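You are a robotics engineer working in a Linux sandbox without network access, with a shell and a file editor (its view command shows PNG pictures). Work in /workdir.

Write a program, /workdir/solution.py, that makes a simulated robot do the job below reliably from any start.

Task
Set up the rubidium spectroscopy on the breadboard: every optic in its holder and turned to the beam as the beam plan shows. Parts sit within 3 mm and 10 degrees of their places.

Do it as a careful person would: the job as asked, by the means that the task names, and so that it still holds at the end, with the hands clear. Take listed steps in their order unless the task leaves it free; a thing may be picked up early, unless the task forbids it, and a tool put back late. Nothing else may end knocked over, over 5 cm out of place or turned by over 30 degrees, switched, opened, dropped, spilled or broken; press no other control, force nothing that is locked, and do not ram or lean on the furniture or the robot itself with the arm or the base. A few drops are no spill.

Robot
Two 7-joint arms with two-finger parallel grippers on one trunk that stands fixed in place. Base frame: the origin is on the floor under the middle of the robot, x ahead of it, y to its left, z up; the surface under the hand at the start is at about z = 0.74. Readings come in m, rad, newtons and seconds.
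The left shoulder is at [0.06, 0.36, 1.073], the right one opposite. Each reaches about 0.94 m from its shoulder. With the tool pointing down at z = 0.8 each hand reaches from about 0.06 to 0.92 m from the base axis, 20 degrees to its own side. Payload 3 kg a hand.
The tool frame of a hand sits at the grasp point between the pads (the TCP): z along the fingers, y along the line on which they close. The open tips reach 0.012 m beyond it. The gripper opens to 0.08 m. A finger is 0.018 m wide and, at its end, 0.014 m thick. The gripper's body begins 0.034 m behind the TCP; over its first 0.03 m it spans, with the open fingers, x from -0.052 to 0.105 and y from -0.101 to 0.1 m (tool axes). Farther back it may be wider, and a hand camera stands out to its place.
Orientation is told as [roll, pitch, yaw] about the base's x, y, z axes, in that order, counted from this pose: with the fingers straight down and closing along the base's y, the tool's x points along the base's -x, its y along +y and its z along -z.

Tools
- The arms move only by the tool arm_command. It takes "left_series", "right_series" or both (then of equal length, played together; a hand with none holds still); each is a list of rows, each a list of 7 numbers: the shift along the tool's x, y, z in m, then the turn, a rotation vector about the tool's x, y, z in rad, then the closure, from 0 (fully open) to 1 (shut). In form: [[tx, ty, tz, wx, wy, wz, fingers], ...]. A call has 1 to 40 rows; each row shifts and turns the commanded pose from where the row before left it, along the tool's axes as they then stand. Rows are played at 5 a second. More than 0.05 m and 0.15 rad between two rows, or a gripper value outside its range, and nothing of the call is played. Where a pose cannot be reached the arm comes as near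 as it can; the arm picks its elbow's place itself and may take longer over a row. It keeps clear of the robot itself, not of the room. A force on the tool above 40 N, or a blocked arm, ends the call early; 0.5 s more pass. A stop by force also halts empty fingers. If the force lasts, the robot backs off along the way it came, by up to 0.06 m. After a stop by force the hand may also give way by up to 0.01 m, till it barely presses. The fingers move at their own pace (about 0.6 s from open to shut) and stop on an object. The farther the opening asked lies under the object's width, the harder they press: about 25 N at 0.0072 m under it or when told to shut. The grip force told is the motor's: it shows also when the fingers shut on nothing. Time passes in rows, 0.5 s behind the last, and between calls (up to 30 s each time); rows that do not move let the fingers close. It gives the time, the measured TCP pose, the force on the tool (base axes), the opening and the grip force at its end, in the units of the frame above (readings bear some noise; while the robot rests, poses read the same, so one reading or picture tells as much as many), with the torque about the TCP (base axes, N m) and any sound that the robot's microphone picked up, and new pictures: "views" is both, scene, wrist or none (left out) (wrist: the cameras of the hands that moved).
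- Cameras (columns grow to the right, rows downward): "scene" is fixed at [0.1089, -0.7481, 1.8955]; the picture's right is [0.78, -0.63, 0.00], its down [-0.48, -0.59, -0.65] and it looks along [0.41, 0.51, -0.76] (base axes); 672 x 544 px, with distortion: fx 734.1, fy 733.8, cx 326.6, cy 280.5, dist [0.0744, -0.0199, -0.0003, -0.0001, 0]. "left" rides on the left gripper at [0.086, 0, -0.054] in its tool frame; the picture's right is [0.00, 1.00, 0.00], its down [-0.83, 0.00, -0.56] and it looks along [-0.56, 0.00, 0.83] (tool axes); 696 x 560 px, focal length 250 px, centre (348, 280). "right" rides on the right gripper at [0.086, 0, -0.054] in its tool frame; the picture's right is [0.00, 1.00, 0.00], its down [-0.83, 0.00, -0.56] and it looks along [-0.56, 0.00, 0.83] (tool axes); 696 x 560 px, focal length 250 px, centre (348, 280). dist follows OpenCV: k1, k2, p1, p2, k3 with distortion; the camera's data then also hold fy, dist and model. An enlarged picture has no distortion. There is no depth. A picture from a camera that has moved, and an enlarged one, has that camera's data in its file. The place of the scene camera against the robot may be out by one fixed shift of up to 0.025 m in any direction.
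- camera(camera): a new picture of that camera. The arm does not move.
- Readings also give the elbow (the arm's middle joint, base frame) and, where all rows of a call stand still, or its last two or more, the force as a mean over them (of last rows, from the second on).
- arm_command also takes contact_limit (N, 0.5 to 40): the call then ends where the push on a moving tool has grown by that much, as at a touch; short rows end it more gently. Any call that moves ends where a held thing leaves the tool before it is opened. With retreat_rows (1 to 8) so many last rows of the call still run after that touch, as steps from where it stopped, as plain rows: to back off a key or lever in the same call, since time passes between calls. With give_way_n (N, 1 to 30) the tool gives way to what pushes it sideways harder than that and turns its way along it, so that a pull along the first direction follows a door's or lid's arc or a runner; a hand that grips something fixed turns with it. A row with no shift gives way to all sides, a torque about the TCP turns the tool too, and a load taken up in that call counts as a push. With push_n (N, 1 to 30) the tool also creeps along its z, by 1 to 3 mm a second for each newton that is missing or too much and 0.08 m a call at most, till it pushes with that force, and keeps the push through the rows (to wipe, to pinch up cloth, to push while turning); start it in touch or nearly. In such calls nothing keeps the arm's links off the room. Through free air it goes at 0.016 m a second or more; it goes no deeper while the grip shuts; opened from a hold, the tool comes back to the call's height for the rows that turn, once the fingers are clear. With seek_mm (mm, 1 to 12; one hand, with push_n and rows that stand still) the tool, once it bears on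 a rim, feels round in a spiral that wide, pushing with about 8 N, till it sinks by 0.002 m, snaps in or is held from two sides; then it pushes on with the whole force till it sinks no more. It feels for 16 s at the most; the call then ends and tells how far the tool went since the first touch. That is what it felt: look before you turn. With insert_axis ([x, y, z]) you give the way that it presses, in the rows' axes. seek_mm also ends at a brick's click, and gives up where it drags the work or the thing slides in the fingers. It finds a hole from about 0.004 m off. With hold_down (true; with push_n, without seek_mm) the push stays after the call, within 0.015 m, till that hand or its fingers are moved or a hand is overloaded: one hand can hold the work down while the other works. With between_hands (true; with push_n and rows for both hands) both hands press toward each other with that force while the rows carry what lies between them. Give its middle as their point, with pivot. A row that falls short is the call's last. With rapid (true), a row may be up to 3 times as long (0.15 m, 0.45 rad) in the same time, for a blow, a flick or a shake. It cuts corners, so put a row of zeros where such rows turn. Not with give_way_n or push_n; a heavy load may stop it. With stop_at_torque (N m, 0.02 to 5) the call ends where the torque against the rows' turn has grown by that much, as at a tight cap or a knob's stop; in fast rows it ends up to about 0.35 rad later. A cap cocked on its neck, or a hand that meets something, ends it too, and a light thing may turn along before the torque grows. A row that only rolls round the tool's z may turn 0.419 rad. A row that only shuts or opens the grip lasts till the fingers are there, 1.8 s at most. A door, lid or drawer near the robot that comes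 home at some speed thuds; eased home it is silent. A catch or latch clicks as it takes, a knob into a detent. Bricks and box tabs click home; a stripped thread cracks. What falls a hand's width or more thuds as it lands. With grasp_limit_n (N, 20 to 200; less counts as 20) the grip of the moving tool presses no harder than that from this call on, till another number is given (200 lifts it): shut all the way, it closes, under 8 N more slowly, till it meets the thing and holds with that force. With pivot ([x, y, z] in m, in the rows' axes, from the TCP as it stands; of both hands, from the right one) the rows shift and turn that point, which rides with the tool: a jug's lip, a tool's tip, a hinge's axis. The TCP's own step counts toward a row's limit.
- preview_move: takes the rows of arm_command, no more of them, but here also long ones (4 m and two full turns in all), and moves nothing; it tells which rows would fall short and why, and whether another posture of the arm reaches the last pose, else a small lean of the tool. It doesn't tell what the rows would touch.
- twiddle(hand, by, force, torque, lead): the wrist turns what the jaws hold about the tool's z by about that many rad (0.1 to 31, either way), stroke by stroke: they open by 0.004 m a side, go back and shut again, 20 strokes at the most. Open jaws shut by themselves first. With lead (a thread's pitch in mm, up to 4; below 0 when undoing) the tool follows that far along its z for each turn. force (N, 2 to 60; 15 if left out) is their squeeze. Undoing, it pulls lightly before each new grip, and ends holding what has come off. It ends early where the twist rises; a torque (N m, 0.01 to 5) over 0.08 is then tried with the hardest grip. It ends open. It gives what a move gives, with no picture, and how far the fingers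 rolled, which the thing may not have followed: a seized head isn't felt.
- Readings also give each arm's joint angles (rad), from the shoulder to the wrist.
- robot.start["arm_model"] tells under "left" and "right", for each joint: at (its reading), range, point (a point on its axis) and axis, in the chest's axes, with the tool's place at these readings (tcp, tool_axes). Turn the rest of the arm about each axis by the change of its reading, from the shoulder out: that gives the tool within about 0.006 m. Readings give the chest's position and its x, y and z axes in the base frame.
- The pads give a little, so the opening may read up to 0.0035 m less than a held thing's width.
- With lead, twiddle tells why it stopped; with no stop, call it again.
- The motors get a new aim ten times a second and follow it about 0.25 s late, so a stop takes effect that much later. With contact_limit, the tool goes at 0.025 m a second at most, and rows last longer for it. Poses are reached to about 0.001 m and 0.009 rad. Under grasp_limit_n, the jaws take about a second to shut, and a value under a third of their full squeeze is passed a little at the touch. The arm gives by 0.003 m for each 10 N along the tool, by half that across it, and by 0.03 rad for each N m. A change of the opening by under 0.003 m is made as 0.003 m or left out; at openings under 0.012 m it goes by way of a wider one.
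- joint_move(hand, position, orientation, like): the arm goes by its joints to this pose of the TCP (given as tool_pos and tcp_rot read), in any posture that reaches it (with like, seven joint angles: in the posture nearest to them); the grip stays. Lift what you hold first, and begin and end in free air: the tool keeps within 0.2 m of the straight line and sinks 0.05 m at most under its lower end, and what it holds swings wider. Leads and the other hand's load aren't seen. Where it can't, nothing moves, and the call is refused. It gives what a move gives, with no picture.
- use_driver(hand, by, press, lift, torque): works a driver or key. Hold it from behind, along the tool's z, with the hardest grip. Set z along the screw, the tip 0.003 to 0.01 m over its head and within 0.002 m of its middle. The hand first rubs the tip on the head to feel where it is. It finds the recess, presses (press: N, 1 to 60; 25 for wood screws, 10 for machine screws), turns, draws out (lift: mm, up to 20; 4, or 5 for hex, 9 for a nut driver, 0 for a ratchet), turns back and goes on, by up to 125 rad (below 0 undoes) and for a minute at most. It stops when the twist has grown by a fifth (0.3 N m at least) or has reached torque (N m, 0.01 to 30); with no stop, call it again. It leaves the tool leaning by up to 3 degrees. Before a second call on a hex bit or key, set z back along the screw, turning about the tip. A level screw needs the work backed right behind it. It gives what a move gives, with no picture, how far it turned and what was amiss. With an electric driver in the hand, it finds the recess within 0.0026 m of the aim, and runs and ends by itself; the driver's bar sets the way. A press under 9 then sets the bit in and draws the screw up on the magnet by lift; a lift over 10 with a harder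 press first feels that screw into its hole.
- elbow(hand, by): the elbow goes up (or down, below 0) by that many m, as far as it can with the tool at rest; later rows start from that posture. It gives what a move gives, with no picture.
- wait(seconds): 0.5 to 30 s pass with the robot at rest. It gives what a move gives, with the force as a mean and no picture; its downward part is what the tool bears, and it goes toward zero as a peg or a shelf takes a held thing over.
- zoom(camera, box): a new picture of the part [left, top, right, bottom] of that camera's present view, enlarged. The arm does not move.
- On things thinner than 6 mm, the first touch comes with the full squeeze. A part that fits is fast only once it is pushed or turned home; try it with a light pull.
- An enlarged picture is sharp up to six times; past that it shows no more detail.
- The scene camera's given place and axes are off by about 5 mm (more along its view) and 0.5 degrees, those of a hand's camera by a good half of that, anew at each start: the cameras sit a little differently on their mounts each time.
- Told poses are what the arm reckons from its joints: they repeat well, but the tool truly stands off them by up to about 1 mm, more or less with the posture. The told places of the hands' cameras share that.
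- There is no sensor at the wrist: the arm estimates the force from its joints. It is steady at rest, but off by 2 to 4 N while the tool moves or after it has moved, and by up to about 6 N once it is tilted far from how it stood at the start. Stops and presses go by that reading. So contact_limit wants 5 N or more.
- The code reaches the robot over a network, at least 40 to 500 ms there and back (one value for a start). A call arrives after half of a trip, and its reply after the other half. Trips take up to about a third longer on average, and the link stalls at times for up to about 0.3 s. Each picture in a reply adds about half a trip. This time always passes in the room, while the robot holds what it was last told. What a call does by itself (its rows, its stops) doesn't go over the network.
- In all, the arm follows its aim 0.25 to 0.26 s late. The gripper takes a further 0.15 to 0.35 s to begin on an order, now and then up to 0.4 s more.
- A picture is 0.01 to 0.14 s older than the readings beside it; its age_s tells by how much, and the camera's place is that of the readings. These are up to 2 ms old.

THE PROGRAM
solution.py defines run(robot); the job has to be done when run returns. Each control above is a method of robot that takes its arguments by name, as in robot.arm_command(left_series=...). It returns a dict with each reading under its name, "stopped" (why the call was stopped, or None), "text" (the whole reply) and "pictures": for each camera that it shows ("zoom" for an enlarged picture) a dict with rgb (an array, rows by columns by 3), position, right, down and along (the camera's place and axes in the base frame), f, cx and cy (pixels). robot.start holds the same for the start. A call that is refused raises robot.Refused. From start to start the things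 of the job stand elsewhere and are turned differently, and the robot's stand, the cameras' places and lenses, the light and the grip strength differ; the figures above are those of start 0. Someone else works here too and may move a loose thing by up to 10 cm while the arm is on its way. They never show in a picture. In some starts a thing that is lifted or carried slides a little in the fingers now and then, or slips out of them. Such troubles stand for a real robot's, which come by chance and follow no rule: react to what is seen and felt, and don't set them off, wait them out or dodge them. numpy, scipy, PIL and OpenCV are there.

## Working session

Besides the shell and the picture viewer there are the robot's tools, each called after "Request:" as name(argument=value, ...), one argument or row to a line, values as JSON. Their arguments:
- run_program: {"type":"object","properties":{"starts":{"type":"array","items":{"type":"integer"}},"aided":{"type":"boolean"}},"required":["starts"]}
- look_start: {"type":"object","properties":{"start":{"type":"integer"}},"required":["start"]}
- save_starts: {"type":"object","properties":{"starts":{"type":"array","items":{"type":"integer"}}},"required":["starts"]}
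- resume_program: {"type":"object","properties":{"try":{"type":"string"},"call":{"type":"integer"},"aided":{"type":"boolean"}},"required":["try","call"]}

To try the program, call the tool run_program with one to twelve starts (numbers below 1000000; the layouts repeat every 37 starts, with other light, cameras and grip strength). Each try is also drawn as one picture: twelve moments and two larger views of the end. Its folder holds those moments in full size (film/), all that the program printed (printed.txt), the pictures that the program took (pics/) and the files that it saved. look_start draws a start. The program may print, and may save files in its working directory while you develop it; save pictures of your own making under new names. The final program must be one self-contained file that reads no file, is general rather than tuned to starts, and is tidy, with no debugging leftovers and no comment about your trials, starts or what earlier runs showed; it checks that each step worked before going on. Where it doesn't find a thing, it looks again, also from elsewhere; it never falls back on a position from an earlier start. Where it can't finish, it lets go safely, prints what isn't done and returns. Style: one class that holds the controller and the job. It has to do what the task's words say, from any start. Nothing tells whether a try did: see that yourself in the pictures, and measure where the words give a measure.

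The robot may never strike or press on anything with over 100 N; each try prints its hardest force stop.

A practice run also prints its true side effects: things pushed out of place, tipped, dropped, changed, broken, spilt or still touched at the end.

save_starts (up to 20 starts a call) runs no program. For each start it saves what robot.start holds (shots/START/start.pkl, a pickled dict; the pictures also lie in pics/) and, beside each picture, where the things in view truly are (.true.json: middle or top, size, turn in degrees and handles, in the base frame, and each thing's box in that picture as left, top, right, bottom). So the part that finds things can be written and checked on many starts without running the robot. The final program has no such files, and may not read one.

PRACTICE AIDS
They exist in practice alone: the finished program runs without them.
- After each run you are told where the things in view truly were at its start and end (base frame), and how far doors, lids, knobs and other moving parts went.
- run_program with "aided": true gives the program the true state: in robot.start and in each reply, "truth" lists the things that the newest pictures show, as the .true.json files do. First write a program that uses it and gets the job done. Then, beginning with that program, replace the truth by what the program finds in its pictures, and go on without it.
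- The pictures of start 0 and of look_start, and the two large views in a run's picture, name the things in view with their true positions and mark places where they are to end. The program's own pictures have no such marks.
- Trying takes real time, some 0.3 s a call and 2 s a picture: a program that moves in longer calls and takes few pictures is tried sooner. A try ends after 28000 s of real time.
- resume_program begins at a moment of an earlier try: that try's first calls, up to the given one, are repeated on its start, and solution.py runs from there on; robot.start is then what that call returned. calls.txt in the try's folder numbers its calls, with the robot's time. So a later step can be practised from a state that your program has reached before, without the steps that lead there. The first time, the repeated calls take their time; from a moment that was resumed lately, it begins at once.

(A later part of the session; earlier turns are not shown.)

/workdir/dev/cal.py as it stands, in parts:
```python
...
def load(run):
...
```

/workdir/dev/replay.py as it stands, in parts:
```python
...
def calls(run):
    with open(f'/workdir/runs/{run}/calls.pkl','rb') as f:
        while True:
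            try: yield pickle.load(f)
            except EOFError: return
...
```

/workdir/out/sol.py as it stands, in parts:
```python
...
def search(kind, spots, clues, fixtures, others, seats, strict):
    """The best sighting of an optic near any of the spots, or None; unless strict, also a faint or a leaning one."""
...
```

```bash
cd /workdir && cat src/f_steps.py; cat dev/hook.py dev/tl.py dev/call.py dev/pic.py
```

```text
    @staticmethod
    def among(noted, arm, tools):
        """Which poses are close to one that has been noted for the arm."""
        near = np.zeros(tools.shape[:-2], bool)
        for side, pose in noted:
            if side == arm.side:
                alike = (axes_of(tools) * axes_of(pose)).sum((-1, -2)) > 2.95
                near |= alike & (length(place(tools) - place(pose)) < 0.012)
        return near

    def spare_targets(self, part):
        """The poses in which an optic can wait: the cell on a flat top, the others in any socket or holder."""
        if part.kind == 'cell':
            return self.floor_targets(part, 20)
        return [target for seat in self.seats if seat.kind != 'cell' and not self.sits_in(part, seat)
                for target in self.targets(part.kind, seat, True)]

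    def floor_targets(self, part, most):
        """Poses in which an optic can be laid down on a free patch of the table or the board, each way up."""
        heights, steps = relief([*self.fixtures(), *self.resting(part)]), np.arange(-0.05, 0.051, 0.005)
        disc = grid_over(steps, steps, 0.0).reshape(-1, 3)
        spots = carry(self.board.pose, grid_over(np.arange(-0.12, 0.18, 0.01), np.arange(-0.53, 0.54, 0.01), 0.0))
        spots = spots.reshape(-1, 3) * (1, 1, 0)
        levels = -above(heights, spots[:, None] + disc[length(disc) < 0.051])
        spots[:, 2] = levels.min(1) - MM
        spots, chosen = spots[np.ptp(levels, axis=1) < MM], [place(part.pose)]
        while len(spots) and len(chosen) <= most:
            apart = length(spots[:, None] - chosen).min(1)
            spots = spots[apart > 0.04]
            chosen += list(spots[apart[apart > 0.04].argsort()[-1:]])
        middle = (part.body.corners.min(0) + part.body.corners.max(0)) / 2
        ways = [frame(-carry(way, middle) * (1, 1, 0)) @ way for way in resting_ways(part.kind) if way[2, 2] > -0.5]
        return [Record(pose=unrolled(part.kind, frame(spot, about(Z, degrees)) @ way), seat=None, cost=0.6 * rank)
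                for spot in chosen[1:] for rank, way in enumerate(ways) for degrees in range(0, 360, 45)]

    def strain(self, arm, tools, heights):
        """As the function of that name, but infinite also where the arm has refused."""
        costs, hopeful = np.full(len(tools), np.inf), stretch(arm, tools) < FULL_STRETCH
        hopeful &= ~self.among(self.refused, arm, tools)
        if hopeful.any():
            costs[hopeful] = strain(arm, tools[hopeful], heights)
        return costs

    def rough_costs(self, arms, starts, ends, heights):
        """What each arm, target and approach costs at least; starts is None for an optic that is already held."""
        costs = []
        for arm in arms:
            fine = (lean_of(ends) < 1.2) & (stretch(arm, ends) < FULL_STRETCH) & ~self.among(self.refused, arm, ends)
            taking = 0 if starts is None else 1.2 * lean_of(starts) ** 2 + self.strain(arm, starts, heights)
            costs.append(np.where(fine, 0.6 * lean_of(ends) ** 2, np.inf) + taking)
        return np.array(costs)

    def moves(self, part, targets, others, limit, pose=None, arms=None, ways=None):
        """Yields the best move of an optic to each target that can be had within the limit, the cheapest first."""
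        pose, arms = part.pose if pose is None else pose, arms or self.arms
        held, things = any(arm.load is part for arm in arms), [*self.fixtures(), *others]
        ways = [way for way in ways or approaches(part.kind)
                if way.dislike < limit and (held or lean_of(pose @ way.pose) < 1.1)]
        optics, skin = relief(others, floor=0.0), part.body.skin[::2]
        targets = [target for target in targets if above(optics, carry(target.pose, skin[:, :3])).min() > 0]
        buried = not held and above(optics, carry(pose, skin[:, :3] - 0.004 * skin[:, 3:6])).min() < 0
        if buried or not (targets and ways):
            return
        tight, roomy = relief(things, -0.0012 if held else 0.0), relief(things, 0.003)
        at_start, at_end = (relief([*things, Record(body=part.body, pose=pose)]), tight, roomy), (tight, tight, roomy)
        middles = np.array([way.pose for way in ways]) @ frame(-Z * (0 if held else 0.004))
        poses = np.array([target.pose for target in targets])
        rough = self.rough_costs(arms, None if held else pose @ middles, poses[:, None] @ middles, tight)
        rough += np.array([target.cost for target in targets])[:, None]
        least, bar = np.array([way.dislike for way in ways], float), np.full(len(targets), float(limit))
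        queue, taking, best = np.argwhere(rough < limit), {}, {}
        while len(queue):
            ahead = rough[tuple(queue.T)] + least[queue[:, 2]]
            for goal in sorted(best, key=bar.take):
                if bar[goal] <= ahead.min() + 0.15:
                    bar[goal] = -np.inf
                    yield best.pop(goal)
            hopeful = ahead < bar[queue[:, 1]]
            batch, queue = np.split(queue[hopeful][np.argsort(ahead[hopeful], kind='stable')], [60])
            for index, arm in enumerate(arms):
                _, goals, sides = batch[batch[:, 0] == index].T
                bases = rough[index, goals, sides] + self.strain(arm, poses[goals] @ middles[sides], tight)
                for goal, side, base in zip(goals, sides, bases):
                    way = with_holds(ways[side], part.body)
                    if side not in taking:
                        taking[side] = way.costs + (0 if held else hand_costs(at_start, pose, way))
                        least[side] = taking[side].min(initial=np.inf)
                    cost, hold = best_hold(at_end, poses[goal], way, base + taking[side], bar[goal])
                    if cost < bar[goal]:
                        bar[goal], best[goal] = cost, Record(cost=cost, part=part, arm=arm, target=targets[goal],
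                                                             way=way, hold=way.holds[hold], gap=way.gaps[hold])
        yield from sorted(best.values(), key=lambda move: move.cost)

    def best_move(self, part, targets, others, limit, **options):
        return next(self.moves(part, targets, others, limit, **options), None)

    def finished_before(self, seat):
        """The optics that may already stand in their holders when the seat's turn comes."""
        return [other for other in self.holders if other.row <= seat.row and other is not seat]

    def goals(self, part, seat, stage):
        """Where an optic may go: 0 its holder, 1 seats that lead to that, 2 places to lie that lead to those, 3 any."""
        if stage == 0:
            return self.targets(part.kind, seat)
        if (id(part), stage) not in self.routes:
            earlier = self.finished_before(seat)
            if stage == 1:
                found = [(move.target, move.cost)
                         for move in self.moves(part, self.spare_targets(part), earlier, 6, seat.pose)]
            elif stage == 2:
                onward = [(target, self.best_move(part, nearest(self.goals(part, seat, 1), target, 12), earlier, 5,
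                                                  pose=target.pose))
                          for target in self.floor_targets(part, 6) if part.kind != 'cell' and target.cost < 1]
                found = [(target, move.cost) for target, move in onward if move]
            else:
                found = [(target, target.cost + 3 * (abs(target.pose[2, :3] @ part.pose[2, :3]) > 0.9))
                         for target in self.floor_targets(part, 8)]
            self.routes[id(part), stage] = [Record(pose=target.pose, seat=target.seat, cost=cost)
                                            for target, cost in found]
        return self.routes[id(part), stage]

    def in_the_way(self, part, targets, limit, spots):
        """The fewest optics round the spots that have to go before an optic can be brought to a target."""
        def apart(job):
            return min(length((carry(job[0].pose, job[0].body.head) - spot)[:2]) for spot in spots)

        def frees(jobs):
            return jobs and self.best_move(part, targets, self.resting(part, *(other for other, _ in jobs)), limit)

        jobs = self.open_jobs()
        if limit == LIMITS[-1]:
            jobs += [(other, seat) for other, seat in product(self.parts, self.holders) if self.is_placed(other, seat)]
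        blockers = sorted((job for job in jobs if job[0] is not part and apart(job) < 0.3), key=apart)
        if not frees(blockers):
            return []
        for job in blockers[::-1]:
            fewer = [other for other in blockers if other is not job]
            blockers = fewer if frees(fewer) else blockers
        return blockers

    def towards(self, part, targets, limit, depth):
        """A move that brings an optic to one of the targets, or that clears its way."""
        move = self.best_move(part, targets, self.resting(part), limit)
        if move or not (depth and targets):
            return move
        spots = [carry(part.pose, part.body.centre)]
        spots += [place(targets[0].pose)] * all(target.seat is targets[0].seat for target in targets)
        for blocker, seat in self.in_the_way(part, targets, limit, spots):
            for stage in (1, 2) if limit > LIMITS[1] else (1,):
                aside = [target for target in self.goals(blocker, seat, stage)
                         if min(length((place(target.pose) - spot)[:2]) for spot in spots) > 0.12]
                move = blocker.moved < MOVES_EACH and self.towards(blocker, aside, limit, depth - 1)
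                if move:
                    return move
        return None

    def can_grip(self, part, pose, others, limit):
        return bool(self.best_move(part, [Record(pose=pose, seat=None, cost=0.0)], others, limit, pose=pose))

    def is_handy(self, part, seat):
        """Will an optic stay put, and still be easy to take when its turn comes?"""
        if part.handy is not part.pose and self.is_level(part.kind, part.pose) \
                and self.can_grip(part, part.pose, self.finished_before(seat), LIMITS[0]):
            part.handy = part.pose
        return part.handy is part.pose

    def free_slides(self, part):
        """The level shifts by which an optic can slide without meeting anything, those into the open first."""
        things, centre = [*self.fixtures(), *self.resting(part)], carry(part.pose, part.body.centre)
        heights, skin = relief(things, -0.003), carry(part.pose, part.body.skin[:, :3]) + Z * 2 * MM
        directions = about(Z, np.arange(0, 360, 15)) @ X
        if part.kind == 'cell':
            directions = directions[np.abs(directions @ part.pose[:3, 0]) > 0.85]
        shifts = directions[:, None] * np.arange(0, 0.11, 0.005)[:, None]
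        met = (above(heights, skin + shifts[..., None, :]) < 0).sum(2)
        shifts = shifts[:, 4::3][np.logical_and.accumulate(met <= met[0, 0] + 2, 1)[:, 4::3]]
        steps = np.arange(-0.08, 0.081, 0.005)
        around = grid_over(steps, steps, 0.0).reshape(-1, 3)
        rises = skin[:, 2].min() - centre[2] + above(heights, centre + shifts[:, None] + around)
        crowding = np.minimum(np.abs(rises), 0.06) @ np.exp(-(length(around) / 0.05) ** 2) / 3
        away = length(centre + shifts - place(self.board.pose) + 0.1 * X)
        return shifts[np.argsort(crowding + 2 * away + 3 * length(shifts))]

    def presses_on(self, part, heights):
        """The arms and poses with which the shut fingers can press on an optic's top, the easiest first."""
        own = relief([part], -0.002, 0.0)
        yaw, lean = np.array(list(product(np.arange(0, 360, 15), (0, -15, 15, -30, 30, -45, 45)))).T
        axes = about(Z, yaw) @ DOWN @ about(Y, lean)
        tips = np.outer(np.sign(axes[:, 2, 0].round(3)), -0.009 * X) + 0.012 * Z
        tools = frame(carry(part.pose, np.array(GRIPS[part.kind][0][0]) * MM), axes) @ frame(-tips)
        fingertips = np.concatenate([lattice(FINGERS[side][0], 0.003) for side in SIDES])
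        tools[:, 2, 3] -= above(own, carry(tools, fingertips)).min(1)
        tools = tools[hand_clear(heights, tools, 0) & hand_clear(own, frame(Z * MM) @ tools, 0)]
        options = [(cost, arm, tool) for arm in self.arms
                   for cost, tool in zip(self.strain(arm, tools, heights) + lean_of(tools), tools) if cost < np.inf]
        return [option[1:] for option in sorted(options, key=lambda option: option[0])]

    def drag_for(self, part):
        """A way to draw an optic that can't be gripped into the open, with the fingertips pressed on its top."""
        heights = relief([*self.fixtures(), *self.resting(part)], MM)
        presses, drags = self.presses_on(part, heights), []
        for shift in self.free_slides(part):
            for arm, tool in presses:
                path = frame(np.linspace(0, 1, 12)[:, None] * shift) @ tool
                if hand_clear(heights, path, 0).all() and self.strain(arm, path[-1:], heights) < np.inf:
                    drags.append(Record(part=part, arm=arm, tool=tool, shift=shift, way=None))
                    if self.can_grip(part, frame(shift) @ part.pose, self.resting(part), LIMITS[1]):
                        return drags[-1]
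                    break
            if len(drags) > 15:
                break
        return next(iter(drags), None)

    def next_move(self):
        """The next thing to do. Optics that would get walled in are taken first, then the leaflet's rows in order."""
        self.routes = {}
        jobs = [(part, seat) for part, seat in self.open_jobs() if part.moved < MOVES_EACH and part.stuck is not part.pose]
        jobs.sort(key=lambda job: job[0].kind not in LOW_OPTICS)
        rows = sorted({seat.row for _, seat in jobs})
        early = [(part, seat) for part, seat in jobs if not self.is_handy(part, seat)
                 and not any(self.sits_in(part, other) for other in self.seats)]
        for group in (early, *([job for job in jobs if job[1].row == row] for row in rows)):
            for (limit, stage), depth, (part, seat) in product(ESCALATION, (0, 2), group):
                if stage or seat.row == rows[0] or group is not early:
                    move = part.stuck is not part.pose and self.towards(part, self.goals(part, seat, stage), limit, depth)
                    if move:
                        return move
            for part, _ in group:
                move = part.stuck is not part.pose and self.drag_for(part)
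                if move:
                    return move
                part.stuck = part.pose
        return None


# ======== DEV HOOK (not part of the final file)
import pickle as _pk, time as _tm, traceback as _tb, os as _os
_NAMES={'rubidium vapour cell':'cell','mirror mount':'mirror','green lens holder':'lens','red beam collimator':'collimator','beam dump':'dump','orange photodiode':'photodiode','white iris':'iris','purple filter holder':'filter','splitter cube':'cube','blue waveplate':'blue waveplate','yellow waveplate':'yellow waveplate'}
_LIMIT=3600
class _Watch(Exception): pass
class _Rec:
    def __init__(s,robot,keep=True):
        s.r=robot; s.start=robot.start; s.Refused=robot.Refused; s.n=0; s.truth=[]; s.clock=0; s.pics=0
        s.f=open('calls.pkl','wb') if keep else None; s.dump('start',{},robot.start); s.out=open('log.txt','w') if keep else None; s.t0=_tm.time()
    def dump(s,name,kw,r):
        if isinstance(r,dict):
            if r.get('truth'): s.truth=r['truth']
            s.clock=r.get('clock',s.clock); s.pics+=len(r.get('pictures') or {})
            if s.f: r={**r,'pictures':{k:{**p,'rgb':cv2.imencode('.png',p['rgb'],[cv2.IMWRITE_PNG_COMPRESSION,1])[1]} for k,p in (r.get('pictures') or {}).items()}}
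        if s.f: _pk.dump((name,kw,r),s.f); s.f.flush()
    def say(s,*a):
        line=f'[{s.n} {s.clock:.0f}s {_tm.time()-s.t0:.0f}r] '+' '.join(map(str,a))
        if s.out: s.out.write(line+'\n'); s.out.flush()
        else: print(line,flush=True)
    def __getattr__(s,name):
        def call(**kw):
            s.n+=1
            if s.f and _tm.time()-s.t0>_LIMIT: raise _Watch()
            try: r=getattr(s.r,name)(**kw)
            except s.Refused as e: s.dump(name,kw,str(e)); s.say('REFUSED',name,e); raise
            s.dump(name,kw,r)
            if r.get('stopped') and 'contact_limit' not in kw: s.say('STOPPED',name,r['stopped'])
            if name=='preview_move' and 'every row is in reach' not in r['text']: s.say('PREVIEW',r['text'][:300].replace('\n',' '))
            for l in r.get('text','').split('\n'):
                if 'heard' in l or 'sound' in l: s.say('TEXT',l[:300])
            return r
        return call
def _v(v,k=1e3): return '('+' '.join(f'{x*k:.1f}' for x in v)+')'
class _Dev(SpectroscopyBuilder):
    def say(s,*a): s.robot.say(*a)
    def err(s,kind,pose):
        T=[t for t in s.robot.truth if _NAMES.get(t['name'])==kind]
        if not T: return ''
        cs=SHAPES[kind].corners; cs=cs[cs[:,2]<{'iris':.077,'dump':.069}.get(kind,1)]; c=carry(pose,(cs.min(0)+cs.max(0))/2)
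        t=min(T,key=lambda t:length(c-t['centre'])); m=180 if kind in TWO_WAYS else 360
        yaw=(np.degrees(np.arctan2(pose[1,0],pose[0,0]))-t['yaw']+m/2)%m-m/2
        return f"ERR{_v(c-t['centre'])} y{yaw:.0f} t{np.degrees(np.arccos(np.clip(pose[2,2],-1,1))):.0f}/{t['tilt']}"
    def next_move(s):
        if s.robot.f: _pk.dump((s.robot.n,dict(mounts=[a.mount for a in s.arms],board=s.board.pose,furn=[(f.side,len(f.body.solids)==1,f.pose) for f in s.furniture],parts=[(p.kind,p.pose) for p in s.parts])),open('states.pkl','ab'))
        t=_tm.time(); m=super().next_move()
        if m:
            s.count=getattr(s,'count',0)+1
            if s.count>45: raise _Watch()
            if m.way is None: s.say(f"DRAG {m.part.kind} {m.arm.name} lean{np.degrees(lean_of(axes_of(m.tool))):.0f} at{_v(place(m.tool))} by{_v(m.shift)} t{_tm.time()-t:.0f}"); return m
            seat=m.target.seat; to='floor' if seat is None else 'HOME' if seat.kind==m.part.kind else 'holder' if seat.kind else 'socket'
            s.say(f"MOVE {m.part.kind}>{to} {m.arm.name} c{m.cost:.1f} w{m.way.width*1e3:.0f} g{m.gap*1e3:.0f} lean{np.degrees(lean_of(axes_of(m.part.pose@m.hold))):.0f}/{np.degrees(lean_of(axes_of(m.target.pose@m.hold))):.0f} from{_v(place(m.part.pose))} t{_tm.time()-t:.0f}")
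        return m
    def take_stock(s,views):
        super().take_stock(views); s.say('STOCK board',_v(place(s.board.pose)),'missing',s.missing(),[f'{p.kind[:4]}{p.score*100:.0f}' for p in s.parts],[f'{f.score:.2f}' for f in s.furniture])
    def remeasure(s,move,views):
        old=move.part.pose; r=super().remeasure(move,views); p=move.part
        s.say('  meas',len(views),'shift',_v(place(p.pose)-place(old)),s.err(p.kind,p.pose),f'c{r.cost:.1f}' if r else 'NONE'); return r
    def doubted(s,part,clues):
        r=super().doubted(part,clues)
        if r: s.say('  DOUBT',part.kind,len(clues),f'{rate(part.kind,part.pose[None],clues,0.002)[0]:.2f}',s.err(part.kind,part.pose))
        return r
    def refit(s,part,views):
        g=settle(part.kind,part.pose,s.clues(part,views)); r=super().refit(part,views)
        if not r or g.score+g.support<0.45: s.say('  WEAK' if r else '  GONE',part.kind,len(views),f'sc{g.score:.2f} sup{g.support:.2f}',s.err(part.kind,part.pose))
        return r
    def look_again(s,points,everywhere=False):
        if points: s.say('  LOOK AGAIN',[_v(p) for p in points],everywhere)
        old={id(p):p.pose for p in s.parts}; keep=list(s.parts); super().look_again(points,everywhere)
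        for p in s.resting():
            if id(p) not in old or length(place(p.pose)-place(old[id(p)]))>0.002: s.say('   now',p.kind,_v(place(p.pose)),f'up{p.pose[2,2]:.2f} s{p.score:.2f}','new' if id(p) not in old else 'shifted',s.err(p.kind,p.pose))
        if s.missing(): s.say('   MISSING',s.missing())
    def grip(s,move):
        r=super().grip(move); s.say('  grip',r,f'gap{s.gap(move.arm)*1e3:.1f} F{s.readings[move.arm.name+"_grip_force"]}'); return r
    def mishap(s,move):
        s.say('  MISHAP',_v(place(s.tool(move.arm))-place(move.part.pose@move.hold)),f'gap{s.gap(move.arm)*1e3:.1f}',s.readings['stopped']); super().mishap(move)
    def measure_load(s,arm,view,seat=None):
        old=arm.hold; r=super().measure_load(arm,view,seat); c=arm.load.body.head
        s.say('  load',f's{r:.2f} d',_v(carry(arm.hold,c)-carry(old,c)),_v(turn_of(axes_of(arm.hold)@axes_of(old).T),57.3),f'gap{s.gap(arm)*1e3:.1f}',s.err(arm.load.kind,view.tool@arm.hold)); return r
    def sight_seat(s,arm,target):
        r=super().sight_seat(arm,target); s.say('  seat',_v(place(r)-place(target.pose))); s.goal=r@inverse(arm.hold); return r
    def creep(s,arm,*poses):
        r=super().creep(arm,*poses)
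        if not r: s.say('  touch',_v(place(s.tool(arm))-place(poses[-1])),'F',s.readings[arm.name+'_contact_force'],str(s.readings['stopped'])[:40])
        return r
    def follow(s,arm,poses,stride=0.048,**kw):
        r=super().follow(arm,poses,stride,**kw)
        if 'seek_mm' in kw: s.say('  SEEK',_v(place(s.tool(arm))-place(poses[-1])),str(s.readings['stopped'])[28:70])
        return r
    def push_home(s,arm,goal,rim):
        r=super().push_home(arm,goal,rim); s.say('  home' if r else '  NOT HOME',_v(place(s.tool(arm))-place(goal)),'F',s.readings[arm.name+'_contact_force']); return r
    def come_over(s,arm,tool):
        r=super().come_over(arm,tool)
        if not r: s.say('  NO ROOM',arm.name,_v(place(s.tool(arm))-place(s.lifted(arm,tool))),s.readings[arm.name+'_joint angles'])
        return r
    def lower(s,arm,target):
        r=super().lower(arm,target)
        if not r: s.say('  LOWER FAILED')
        return r
    def release(s,move):
        super().release(move); s.say('  put',s.err(move.part.kind,move.part.pose))
    def untangle(s,arm): s.say('  UNTANGLE',arm.name,_v(place(s.tool(arm)))); super().untangle(arm)
    def let_go(s,arm):
        if arm.load: s.say('  LET GO',arm.load.kind,f'gap{s.gap(arm)*1e3:.1f}',_v(place(s.tool(arm))))
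        super().let_go(arm)
    def check_board(s):
        super().check_board()
        for seat in s.holders:
            ps=[p for p in s.parts if p.kind==seat.kind]
            if ps:
                p=min(ps,key=lambda p:length(place(p.pose)-place(seat.pose))); o=inverse(seat.pose)@p.pose; m=180 if p.kind in TWO_WAYS else 360
                s.say('  check',p.kind,_v(place(p.pose)-place(seat.pose)),f'y{(np.degrees(np.arctan2(o[1,0],o[0,0]))+m/2)%m-m/2:.1f}',s.is_placed(p,seat),s.err(p.kind,p.pose))
def run(robot,keep=True):
    r=_Rec(robot,keep)
    try: _Dev(r).run()
    except Exception: r.say(_tb.format_exc()); print(_tb.format_exc()[-700:])
    print('calls',r.n,'pics',r.pics,'clock',r.clock,'real',round(_tm.time()-r.t0),'MB',__import__('resource').getrusage(0).ru_maxrss//1024)
# timeline of a thing's truth: tl.py run name [from to]
import sys,pickle,numpy as np
run,name=sys.argv[1:3]; lo,hi=map(int,sys.argv[3:5]) if len(sys.argv)>3 else (0,9999)
last=None
with open(f'/workdir/runs/{run}/calls.pkl','rb') as f:
    for n in range(9999):
        try: nm,kw,r=pickle.load(f)
        except EOFError: break
        if not isinstance(r,dict) or not lo<=n<=hi: continue
        T=[(tuple(t['centre']),t['yaw'],t['tilt']) for t in r.get('truth') or [] if name in t['name']]
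        ch=T and T!=last
        if ch or len(sys.argv)>5:
            side='left' if 'left_series' in kw or kw.get('camera')=='left' else 'right'
            print(n,nm[:4],side[0],r.get('clock'),r.get(side+'_tool_pos'),r.get(side+'_tcp_rot'),r.get(side+'_finger_gap'),T if ch else '',str(r.get('stopped') or '')[:40])
        if T: last=T
import sys,pickle,numpy as np
run=sys.argv[1]; want=list(map(int,sys.argv[2:]))
with open(f'/workdir/runs/{run}/calls.pkl','rb') as f:
    for n in range(max(want)+1):
        nm,kw,r=pickle.load(f)
        if n in want:
            side='left' if 'left_series' in kw or kw.get('camera')=='left' or kw.get('hand')=='left' else 'right'
            print(n,nm,{k:(len(v) if 'series' in k else v) for k,v in kw.items()})
            if isinstance(r,dict):
                print('   ',r.get(side+'_tool_pos'),r.get(side+'_tcp_rot'),r.get(side+'_joint angles'),r.get(side+'_finger_gap'),r.get('stopped'))
                print('   ',[l[:400] for l in r['text'].split('\n') if not l.startswith(('left_','right_','chest','clock','truth'))][:3])
            else: print(r)
# pic.py run n1 n2 ... : contact sheet of the pictures of these calls
import sys,pickle,cv2,numpy as np
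sys.path.insert(0,'/workdir/dev')
run=sys.argv[1]; want=list(map(int,sys.argv[2:])); ims=[]
with open(f'/workdir/runs/{run}/calls.pkl','rb') as f:
    for n in range(max(want)+1):
        nm,kw,r=pickle.load(f)
        if n in want:
            for k,p in r['pictures'].items():
                im=cv2.resize(cv2.imdecode(p['rgb'],1),(696,560))[...,::-1].copy(); cv2.putText(im,f'{n} {k}',(5,20),0,.7,(0,0,255),2); ims.append(im)
while len(ims)%2: ims.append(ims[0]*0)
cv2.imwrite('/workdir/out/a.png',np.vstack([np.hstack(ims[i:i+2]) for i in range(0,len(ims),2)]))
```

```bash
cd /workdir && grep -v "  meas\|  seat\|  load s0.[4-9]\|  home" runs/018_start8/log.txt | cut -c1-200 | head -60; cd dev; python tl.py 018_start8 mirror 70 130 | cut -c1-330
```

```text
[30 56s 161r] STOCK board (685.3 -38.8 753.0) missing [] ['coll50', 'phot46', 'yell54', 'lens41', 'cube41', 'filt45', 'blue41', 'cell35', 'mirr55', 'mirr53', 'mirr43', 'mirr42', 'dump45', 'iris40'] ['
[30 56s 166r] MOVE cube>socket left c1.9 w34 g49 lean0/0 from(710.5 93.1 753.6) t5
[40 108s 206r]   grip True gap33.5 F42.8
[53 135s 247r]   put ERR(0.0 0.5 0.4) y-1 t0/0
[53 135s 251r] MOVE blue waveplate>socket left c1.9 w38 g52 lean31/60 from(624.5 405.9 746.6) t4
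[64 160s 276r]   grip True gap36.8 F42.9
[77 190s 315r]   put ERR(-0.2 0.2 -0.2) y0 t0/0
[77 190s 319r] MOVE filter>socket right c0.8 w36 g51 lean30/30 from(830.1 -17.2 740.3) t4
[87 217s 345r]   grip True gap35.8 F42.6
[89 227s 358r] STOPPED arm_command stopped in row 33 (right hand): the held thing left the tool; the commanded pose is now the measured one
[89 227s 358r] TEXT heard: thud, thud
[89 227s 358r]   NO ROOM right (49.6 110.4 -1.1) [0.077, 0.323, -0.063, 2.136, 0.918, 0.466, 0.012]
[90 228s 360r] TEXT heard: thud
[90 228s 360r]   LET GO filter gap0.0 (679.9 -340.7 921.4)
[91 230s 361r]   LOOK AGAIN ['(679.9 -340.6 753.0)'] False
[99 240s 376r]   DOUBT mirror 2 -0.43 ERR(14.3 -146.0 0.4) y-80 t0/0
[130 306s 466r] STOCK board (685.3 -38.8 753.0) missing ['mirror'] ['coll50', 'phot46', 'yell54', 'lens41', 'cube41', 'blue41', 'cell35', 'mirr55', 'mirr53', 'mirr42', 'dump45', 'iris40', 'filt46'] ['
[160 377s 547r] STOCK board (685.3 -38.8 753.0) missing ['mirror'] ['coll50', 'phot46', 'yell54', 'lens41', 'cube41', 'blue41', 'cell35', 'mirr55', 'mirr53', 'mirr42', 'dump45', 'iris40', 'filt46'] ['
[160 377s 547r]    now filter (485.3 -287.1 746.1) up0.02 s0.46 new ERR(0.6 0.8 0.7) y0 t89/91
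[160 377s 547r]    MISSING ['mirror']
[160 377s 552r] MOVE cell>floor right c0.9 w25 g40 lean16/30 from(838.0 -73.1 760.3) t5
[171 420s 580r]   grip True gap23.4 F42.9
[176 441s 602r]   touch (0.1 0.4 0.7) F [-0.1, -0.7, 1.0] stopped in row 4 (right hand): the force
[180 448s 607r]   put ERR(0.3 -0.8 -0.6) y0 t0/18
[180 448s 609r] MOVE filter>socket right c2.3 w36 g62 lean29/60 from(485.3 -287.1 746.1) t2
[191 476s 631r]   grip True gap35.1 F43.2
[199 498s 659r] STOPPED arm_command stopped in row 2 (right hand): it sank and bears again, or is held from two sides; the commanded pose is now the measured one
[199 498s 659r]   SEEK (-1.3 -3.9 -20.1) ): it sank and bears again, or is held fro
[205 506s 668r]   put ERR(0.8 1.7 -0.0) y-0 t0/0
[205 506s 671r] MOVE collimator>HOME right c0.5 w30 g45 lean15/15 from(635.3 -136.7 753.9) t2
[214 526s 687r]   grip True gap29.7 F42.9
[227 552s 729r]   put ERR(0.3 1.2 0.0) y-1 t0/0
[227 552s 729r] MOVE iris>HOME left c0.1 w38 g52 lean15/15 from(592.3 274.1 751.4) t0
[237 575s 753r]   grip True gap36.0 F43.0
[250 601s 794r]   put ERR(0.3 1.2 0.0) y0 t0/0
[250 601s 794r] MOVE mirror>HOME left c0.6 w38 g53 lean15/15 from(827.4 127.7 740.7) t0
[259 620s 815r]   grip True gap37.7 F43.1
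[272 646s 861r]   put ERR(0.3 0.2 0.0) y-1 t0/0
[272 646s 862r] MOVE dump>HOME left c0.4 w23 g38 lean0/0 from(633.6 -27.6 753.3) t0
[281 663s 878r]   grip True gap20.9 F43.4
[294 689s 915r]   put ERR(0.4 1.2 0.1) y0 t0/0
[294 689s 915r] MOVE cube>HOME left c1.7 w34 g42 lean0/0 from(574.2 360.2 751.8) t1
[303 706s 933r]   grip True gap33.0 F42.3
[316 733s 968r]   put ERR(0.3 1.2 0.4) y0 t0/0
[316 733s 968r] MOVE cell>HOME right c0.0 w25 g40 lean0/0 from(565.3 -568.8 752.4) t0
[326 756s 990r]   grip True gap23.2 F43.0
[339 780s 1024r]   put ERR(-0.7 1.2 0.0) y0 t0/15
[339 780s 1024r] MOVE mirror>HOME left c0.1 w38 g53 lean0/0 from(608.8 64.3 753.2) t0
[349 802s 1044r]   grip True gap37.7 F43.8
[362 828s 1082r]   put ERR(1.2 0.2 0.0) y0 t0/0
[362 828s 1082r] MOVE blue waveplate>HOME left c0.0 w38 g52 lean1/0 from(649.9 353.4 751.3) t0
[371 846s 1099r]   grip True gap36.5 F42.7
[372 847s 1102r] STOPPED arm_command stopped in row 5 (left hand): the force on the tool passed its limit at 40 N (the readings are from after the stop); the commanded pose is now the measured one
[372 847s 1102r]   NO ROOM left (-34.8 268.2 -88.3) [-0.705, 0.627, 0.716, 2.049, -0.654, 0.674, 1.916]
[373 847s 1104r]   load s0.38 d (-2.2 0.0 -0.8) (-0.0 -1.7 -0.0) gap16.9 ERR(3.2 2.8 28.6) y1 t2/4
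[374 851s 1107r]   NO ROOM left (80.8 67.5 -7.1) [-0.812, 0.473, 0.857, 2.056, -0.492, 0.808, 1.813]
[374 851s 1107r]   LET GO blue waveplate gap0.0 (649.8 355.4 916.9)
[375 853s 1108r]   LOOK AGAIN ['(649.8 355.4 753.0)'] False
[413 925s 1202r] STOCK board (685.3 -38.8 753.0) missing ['mirror'] ['coll50', 'phot46', 'yell54', 'lens41', 'cube41', 'cell35', 'mirr55', 'mirr53', 'mirr42', 'dump45', 'iris40', 'filt46', 'blue42'] [
[443 1000s 1294r] STOCK board (685.3 -38.8 753.0) missing ['mirror'] ['coll50', 'phot46', 'yell54', 'lens41', 'cube41', 'cell35', 'mirr55', 'mirr53', 'mirr42', 'dump45', 'iris40', 'filt46', 'blue42'] 
70 arm_ l 177.8 [0.6484, 0.365, 0.8326] [0.005, 1.061, 1.497] 0.0368 [((0.601, 0.063, 0.791), 94.0, 0), ((0.831, 0.12, 0.778), -153.0, 0), ((0.526, -0.205, 0.778), -106.0, 0), ((0.511, -0.058, 0.778), -26.0, 0)] 
89 arm_ r 227.2 [0.6799, -0.3406, 0.9215] [0.513, -0.003, -0.782] 0.0 [((0.601, 0.063, 0.791), 94.0, 0), ((0.831, 0.12, 0.778), -153.0, 0), ((0.461, -0.181, 0.755), -113.0, 125), ((0.511, -0.058, 0.778), -26.0, 0)] stopped in row 33 (right hand): the held
90 arm_ r 228.3 [0.6799, -0.3407, 0.9214] [0.512, -0.003, -0.782] 0.0 [((0.601, 0.063, 0.791), 94.0, 0), ((0.831, 0.12, 0.778), -153.0, 0), ((0.124, -0.233, 0.039), -57.0, 174), ((0.511, -0.058, 0.778), -26.0, 0)] 
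91 arm_ r 229.6 [0.68, -0.3408, 0.9214] [0.512, -0.003, -0.782] 0.015 [((0.601, 0.063, 0.791), 94.0, 0), ((0.831, 0.12, 0.778), -153.0, 0), ((0.121, -0.235, 0.038), -57.0, 180), ((0.511, -0.058, 0.778), -26.0, 0)] 
```

```bash
cd /workdir && grep -h "left the tool" runs/01[3-8]*/log.txt | cut -c1-200 | wc -l; grep "left the tool\|thud\|TEXT" runs/01[3-8]*/log.txt | cut -c1-220
```

```text
16
runs/013_start4/log.txt:[399 736s 1071r] STOPPED arm_command stopped in row 5 (left hand): the held thing left the tool; the commanded pose is now the measured one
runs/013_start4/log.txt:[442 814s 1167r] STOPPED arm_command stopped in row 9 (left hand): the held thing left the tool; the commanded pose is now the measured one
runs/013_start4/log.txt:[442 814s 1167r] TEXT heard: thud
runs/013_start6/log.txt:[58 136s 247r] TEXT heard: thud
runs/013_start6/log.txt:[285 630s 963r] STOPPED arm_command stopped in row 8 (left hand): the held thing left the tool; the commanded pose is now the measured one
runs/013_start6/log.txt:[407 924s 1366r] STOPPED arm_command stopped in row 9 (left hand): the held thing left the tool; the commanded pose is now the measured one
runs/014_start0/log.txt:[341 642s 890r] STOPPED arm_command stopped in row 5 (right hand): the held thing left the tool; the commanded pose is now the measured one
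runs/014_start0/log.txt:[341 642s 890r] TEXT heard: thud
runs/014_start8/log.txt:[133 322s 456r] STOPPED arm_command stopped in row 9 (left hand): the held thing left the tool; the commanded pose is now the measured one
runs/014_start8/log.txt:[228 526s 699r] STOPPED arm_command stopped in row 8 (left hand): the held thing left the tool; the commanded pose is now the measured one
runs/016_start12/log.txt:[114 233s 585r] STOPPED arm_command stopped in row 4 (left hand): the held thing left the tool; the commanded pose is now the measured one
runs/016_start12/log.txt:[114 233s 585r] TEXT heard: thud
runs/016_start12/log.txt:[116 245s 602r] TEXT heard: thud
runs/016_start12/log.txt:[560 1049s 2044r] STOPPED arm_command stopped in row 8 (left hand): the held thing left the tool; the commanded pose is now the measured one
runs/016_start12/log.txt:[560 1049s 2044r] TEXT heard: thud
runs/016_start13/log.txt:[85 166s 436r] STOPPED arm_command stopped in row 9 (left hand): the held thing left the tool; the commanded pose is now the measured one
runs/016_start13/log.txt:[228 428s 866r] STOPPED arm_command stopped in row 9 (right hand): the held thing left the tool; the commanded pose is now the measured one
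runs/016_start13/log.txt:[322 590s 1117r] STOPPED arm_command stopped in row 6 (left hand): the held thing left the tool; the commanded pose is now the measured one
runs/018_start13/log.txt:[107 193s 338r] STOPPED arm_command stopped in row 9 (left hand): the held thing left the tool; the commanded pose is now the measured one
runs/018_start13/log.txt:[289 499s 709r] STOPPED arm_command stopped in row 4 (left hand): the held thing left the tool; the commanded pose is now the measured one
runs/018_start13/log.txt:[289 499s 709r] TEXT heard: thud
runs/018_start13/log.txt:[492 862s 1189r] STOPPED arm_command stopped in row 8 (left hand): the held thing left the tool; the commanded pose is now the measured one
runs/018_start13/log.txt:[493 863s 1190r] TEXT heard: thud
runs/018_start8/log.txt:[89 227s 358r] STOPPED arm_command stopped in row 33 (right hand): the held thing left the tool; the commanded pose is now the measured one
runs/018_start8/log.txt:[89 227s 358r] TEXT heard: thud, thud
runs/018_start8/log.txt:[90 228s 360r] TEXT heard: thud
```

```bash
cd /workdir/dev; python tl.py 018_start8 filter 84 100 all | cut -c1-250; python call.py 018_start8 88 89; python tl.py 018_start13 photodiode 485 500 all | cut -c1-250;  python tl.py 016_start12 collimator 108 120 all | cut -c1-250; ls ../runs/018_start8 ../runs/018_start8/film | head -40
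```

```text
84 arm_ r 211.2 [0.8274, -0.0171, 0.8412] [0.0, 0.523, -2.749] 0.051 [((0.83, -0.019, 0.777), 109.0, 0)] 
85 came r None None None None  
86 arm_ r 215.0 [0.8274, -0.0178, 0.7982] [0.0, 0.523, -2.757] 0.051  
87 arm_ r 217.1 [0.8272, -0.0175, 0.7988] [-0.002, 0.523, -2.757] 0.0358 [((0.829, -0.018, 0.777), 110.0, 1)] 
88 arm_ r 220.0 [0.8274, -0.0185, 0.9219] [0.0, 0.523, -2.757] 0.0358 [((0.83, -0.019, 0.9), 110.0, 1)] 
89 arm_ r 227.2 [0.6799, -0.3406, 0.9215] [0.513, -0.003, -0.782] 0.0 [((0.528, -0.258, 0.762), -24.0, 73)] stopped in row 33 (right hand): the held
90 arm_ r 228.3 [0.6799, -0.3407, 0.9214] [0.512, -0.003, -0.782] 0.0 [((0.513, -0.264, 0.746), -50.0, 91)] 
91 arm_ r 229.6 [0.68, -0.3408, 0.9214] [0.512, -0.003, -0.782] 0.015  
92 arm_ r 231.4 [0.7301, -0.3832, 0.9004] [-0.003, -0.003, -0.7] 0.015  
93 came r None None None None  
94 arm_ r 233.8 [0.6072, -0.2798, 0.8999] [-0.002, -0.003, -0.702] 0.015  
95 came r None None None None  
96 arm_ r 237.2 [0.5909, -0.3731, 0.9002] [0.002, -0.002, 0.354] 0.015  
97 came r None None None None  
98 arm_ r 239.6 [0.7184, -0.4385, 0.8999] [0.005, 0.002, 0.705] 0.015  
99 came r None None None None  
100 arm_ r 250.7 [0.3298, -0.579, 1.0998] [0.0, -0.007, 0.002] 0.015  
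88 arm_command {'right_series': 9, 'views': 'none'}
    [0.8274, -0.0185, 0.9219] [0.0, 0.523, -2.757] [0.223, 0.915, 0.267, 1.269, -0.41, 0.475, -2.876] 0.0358 None
    ["right joints allow a turn about the tool's z of: [5.585, -0.873]"]
89 arm_command {'right_series': 40, 'views': 'none'}
    [0.6799, -0.3406, 0.9215] [0.513, -0.003, -0.782] [0.077, 0.323, -0.063, 2.136, 0.918, 0.466, 0.012] 0.0 stopped in row 33 (right hand): the held thing left the tool; the commanded pose is now the measured one
    ["right joints allow a turn about the tool's z of: [2.094, -5.061]", 'heard: thud, thud', 'stopped in row 33 (right hand): the held thing left the tool; the commanded pose is now the measured one']
485 prev l None None None None [((0.499, 0.369, 0.785), 50.0, 0)] 
486 arm_ l 852.3 [0.4967, 0.3707, 0.8788] [0.005, 0.258, -0.706] 0.0797  
487 arm_ l 853.5 [0.4968, 0.3707, 0.8787] [0.005, 0.258, -0.706] 0.0467  
488 arm_ l 855.0 [0.4969, 0.3709, 0.8562] [0.005, 0.258, -0.706] 0.0467  
489 came l None None None None  
490 arm_ l 858.5 [0.4972, 0.3708, 0.8017] [-0.003, 0.258, -0.702] 0.0467  
491 arm_ l 860.2 [0.4972, 0.3709, 0.8013] [-0.005, 0.258, -0.702] 0.0317 [((0.5, 0.369, 0.785), 50.0, 0)] 
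492 arm_ l 862.3 [0.4973, 0.3703, 0.8946] [-0.002, 0.264, -0.702] 0.0 [((0.367, 0.427, 0.618), 152.0, 122)] stopped in row 8 (left hand): the held t
493 arm_ l 863.1 [0.4974, 0.3703, 0.8946] [-0.002, 0.264, -0.702] 0.0 [((0.373, 0.668, 0.016), 117.0, 90)] 
494 arm_ l 864.1 [0.4974, 0.3703, 0.8946] [-0.002, 0.264, -0.702] 0.015  
495 arm_ l 865.2 [0.5475, 0.3285, 0.9003] [-0.001, 0.0, -0.7] 0.015  
496 came l None None None None  
497 arm_ l 866.8 [0.4568, 0.4696, 0.8998] [-0.002, -0.007, -0.702] 0.015  
498 came l None None None None  
499 arm_ l 870.0 [0.5445, 0.4519, 0.9] [-0.002, 0.0, -2.096] 0.015  
500 came l None None None None  
108 arm_ l 222.9 [0.3981, 0.0853, 0.8768] [0.002, 0.002, 0.745] 0.0446 [((0.393, 0.083, 0.776), -47.0, 0)] 
109 arm_ l 225.2 [0.3977, 0.0854, 0.8363] [0.002, 0.002, 0.743] 0.0446  
110 came l None None None None  
111 arm_ l 228.0 [0.3978, 0.086, 0.7984] [0.002, 0.002, 0.754] 0.0446  
112 arm_ l 229.7 [0.3978, 0.086, 0.7985] [0.002, 0.002, 0.754] 0.0299 [((0.394, 0.082, 0.776), -47.0, 0)] 
113 arm_ l 232.1 [0.3976, 0.0863, 0.9226] [0.002, 0.003, 0.752] 0.0299 [((0.393, 0.082, 0.9), -47.0, 0)] 
114 arm_ l 233.2 [0.4377, 0.082, 0.9229] [0.005, 0.0, 0.355] 0.0198 [((0.363, -0.021, 0.792), 50.0, 30)] stopped in row 4 (left hand): the held t
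115 came l None None None None [((0.347, -0.047, 0.772), 53.0, 52)] 
116 arm_ l 245.1 [0.629, 0.0588, 0.8521] [0.003, 0.243, -1.572] 0.0 [((0.115, -0.134, 0.061), -64.0, 90)] 
117 zoom l None None None None  
118 arm_ l 247.2 [0.6302, 0.0641, 0.8451] [-0.011, 0.07, -1.583] 0.0  
119 arm_ l 249.3 [0.6307, 0.064, 0.8358] [-0.011, 0.07, -1.583] 0.0  
120 arm_ l 250.5 [0.6308, 0.0641, 0.8349] [-0.011, 0.07, -1.583] 0.015  
../runs/018_start8:
calls.pkl
calls.txt
film
film.png
log.txt
pics
printed.txt
solution.py
states.pkl

../runs/018_start8/film:
00_0s.png
01_41s.png
02_108s.png
03_156s.png
04_227s.png
05_324s.png
06_542s.png
07_751s.png
08_975s.png
09_1142s.png
10_1333s.png
11_1560s.png
```

```bash
cd /workdir/dev; cat > drops.py <<'E'
# where dropped things ended
import sys,pickle,re,glob,numpy as np
N={'cell':'cell','mirror':'mirror','lens':'lens','collimator':'collimator','dump':'dump','photodiode':'photodiode','iris':'iris','filter':'filter','cube':'cube','blue':'blue','yellow':'yellow'}
for run in sys.argv[1:]:
    L=open(f'/workdir/runs/{run}/log.txt').read().split('\n'); ev=[]; kind=None; mv=''
    for l in L:
        m=re.search(r'MOVE (\w+)',l)
        if m: kind=m.group(1); mv=l[l.index('MOVE'):][:60]
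        if 'grip True' in l: F=l.split()[-1]
        if 'LET GO' in l: ev.append((int(l[1:].split()[0]),kind,F,mv))
    if not ev: continue
    R=[]
    with open(f'/workdir/runs/{run}/calls.pkl','rb') as f:
        while True:
            try: nm,kw,r=pickle.load(f)
            except EOFError: break
            R.append((nm,kw,{k:v for k,v in r.items() if k!='pictures'} if isinstance(r,dict) else {}))
    for n,kind,F,mv in ev:
        k=max(i for i in range(n+1) if 'left the tool' in str(R[i][2].get('stopped')) or i<n-6 )
        if k<n-6: k=n
        side='left' if 'left_series' in R[k][1] else 'right'
        tool=np.array(R[k][2].get(side+'_tool_pos',[0,0,0]))
        def T(i): 
            for j in range(i,-1,-1):
                if R[j][2].get('truth'): return R[j][2]['truth']
        a,b=T(k-1),T(min(k+8,len(R)-1))
        moved=[]
        for t in b:
            o=[u for u in a if u['name']==t['name']]
            if o and min(np.linalg.norm(np.array(u['centre'])-t['centre']) for u in o)>0.004: moved.append((t['name'][:10],int(1e3*np.linalg.norm((np.array(t['centre'])-tool)[:2])),round(t['centre'][2],3),t['tilt']))
        print(run,k,mv,F,'tool',(tool*1e3).round(),moved)
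E
python drops.py 013_start4 013_start6 013_start1 013_start2 014_start0 014_start8 014_start3 014_start7 016_start12 016_start13 016_start5 016_start9 016_start10 016_start11 016_start14 016_start15 018_start8 018_start13 018_start14 018_start15
```

```text
013_start4 399 MOVE lens>HOME left c0.0 w38 g52 lean0/0 from(648.8 396.1 75 F36.0 tool [649. 395. 844.] []
013_start4 442 MOVE photodiode>HOME left c0.1 w32 g47 lean15/15 from(786.8  F36.2 tool [786. 566. 927.] []
013_start6 285 MOVE cube>HOME left c1.7 w34 g42 lean0/0 from(753.7 186.8 74 F37.2 tool [753. 187. 879.] [('splitter c', 53, 0.76, 109)]
013_start6 407 MOVE cell>HOME left c1.6 w25 g40 lean30/30 from(464.3 563.9  F36.8 tool [468. 568. 876.] [('rubidium v', 12, 0.753, 80)]
014_start0 341 MOVE mirror>HOME right c0.1 w38 g53 lean0/0 from(512.6 -404. F25.6 tool [ 582. -304.  925.] [('mirror mou', 24, 0.773, 120)]
014_start8 133 MOVE iris>HOME left c0.1 w38 g52 lean15/15 from(592.2 274.5  F42.5 tool [590. 274. 912.] [('white iris', 13, 0.789, 0)]
014_start8 228 MOVE dump>HOME left c0.4 w23 g38 lean0/0 from(633.4 -27.4 75 F42.9 tool [631. -24. 890.] [('beam dump', 10, 0.764, 78)]
016_start12 114 MOVE collimator>HOME left c0.0 w30 g45 lean0/0 from(396.4 86 F28.0 tool [438.  82. 923.] [('red beam c', 388, 0.061, 90)]
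016_start12 560 MOVE yellow waveplate>HOME left c0.0 w38 g52 lean0/0 from(47 F28.5 tool [517. -52. 926.] [('yellow wav', 44, 0.783, 125), ('post stand', 408, 0.755, 0)]
016_start12 793 MOVE yellow waveplate>HOME left c1.9 w12 g27 lean32/45 from( F28.5 tool [0. 0. 0.] [('yellow wav', 472, 0.759, 91), ('post stand', 634, 0.755, 0)]
016_start13 85 MOVE iris>HOME left c0.0 w38 g52 lean0/0 from(505.4 74.2 740 F44.0 tool [505.  74. 926.] [('white iris', 48, 0.754, 77)]
016_start13 228 MOVE cell>HOME right c1.2 w25 g40 lean15/15 from(805.8 -67.5 F43.9 tool [799. -74. 884.] [('rubidium v', 66, 0.753, 145)]
016_start13 322 MOVE yellow waveplate>HOME left c0.3 w38 g52 lean15/15 from( F44.0 tool [603.  59. 853.] [('yellow wav', 50, 0.759, 91)]
018_start8 89 MOVE filter>socket right c0.8 w36 g51 lean30/30 from(830.1 - F42.6 tool [ 680. -341.  922.] [('purple fil', 183, 0.746, 91), ('mirror mou', 568, 0.038, 180)]
018_start8 374 MOVE blue waveplate>HOME left c0.0 w38 g52 lean1/0 from(649. F42.7 tool [650. 355. 917.] []
018_start13 107 MOVE mirror>HOME left c0.1 w38 g53 lean0/0 from(777.1 495.6  F44.4 tool [779. 498. 905.] [('mirror mou', 76, 0.759, 90)]
018_start13 289 MOVE blue waveplate>HOME left c0.0 w38 g52 lean0/0 from(623. F44.0 tool [629. 393. 926.] [('blue wavep', 104, 0.757, 91)]
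018_start13 492 MOVE photodiode>HOME left c0.3 w32 g47 lean15/15 from(499.3  F44.3 tool [497. 370. 895.] [('orange pho', 322, 0.016, 90)]
```

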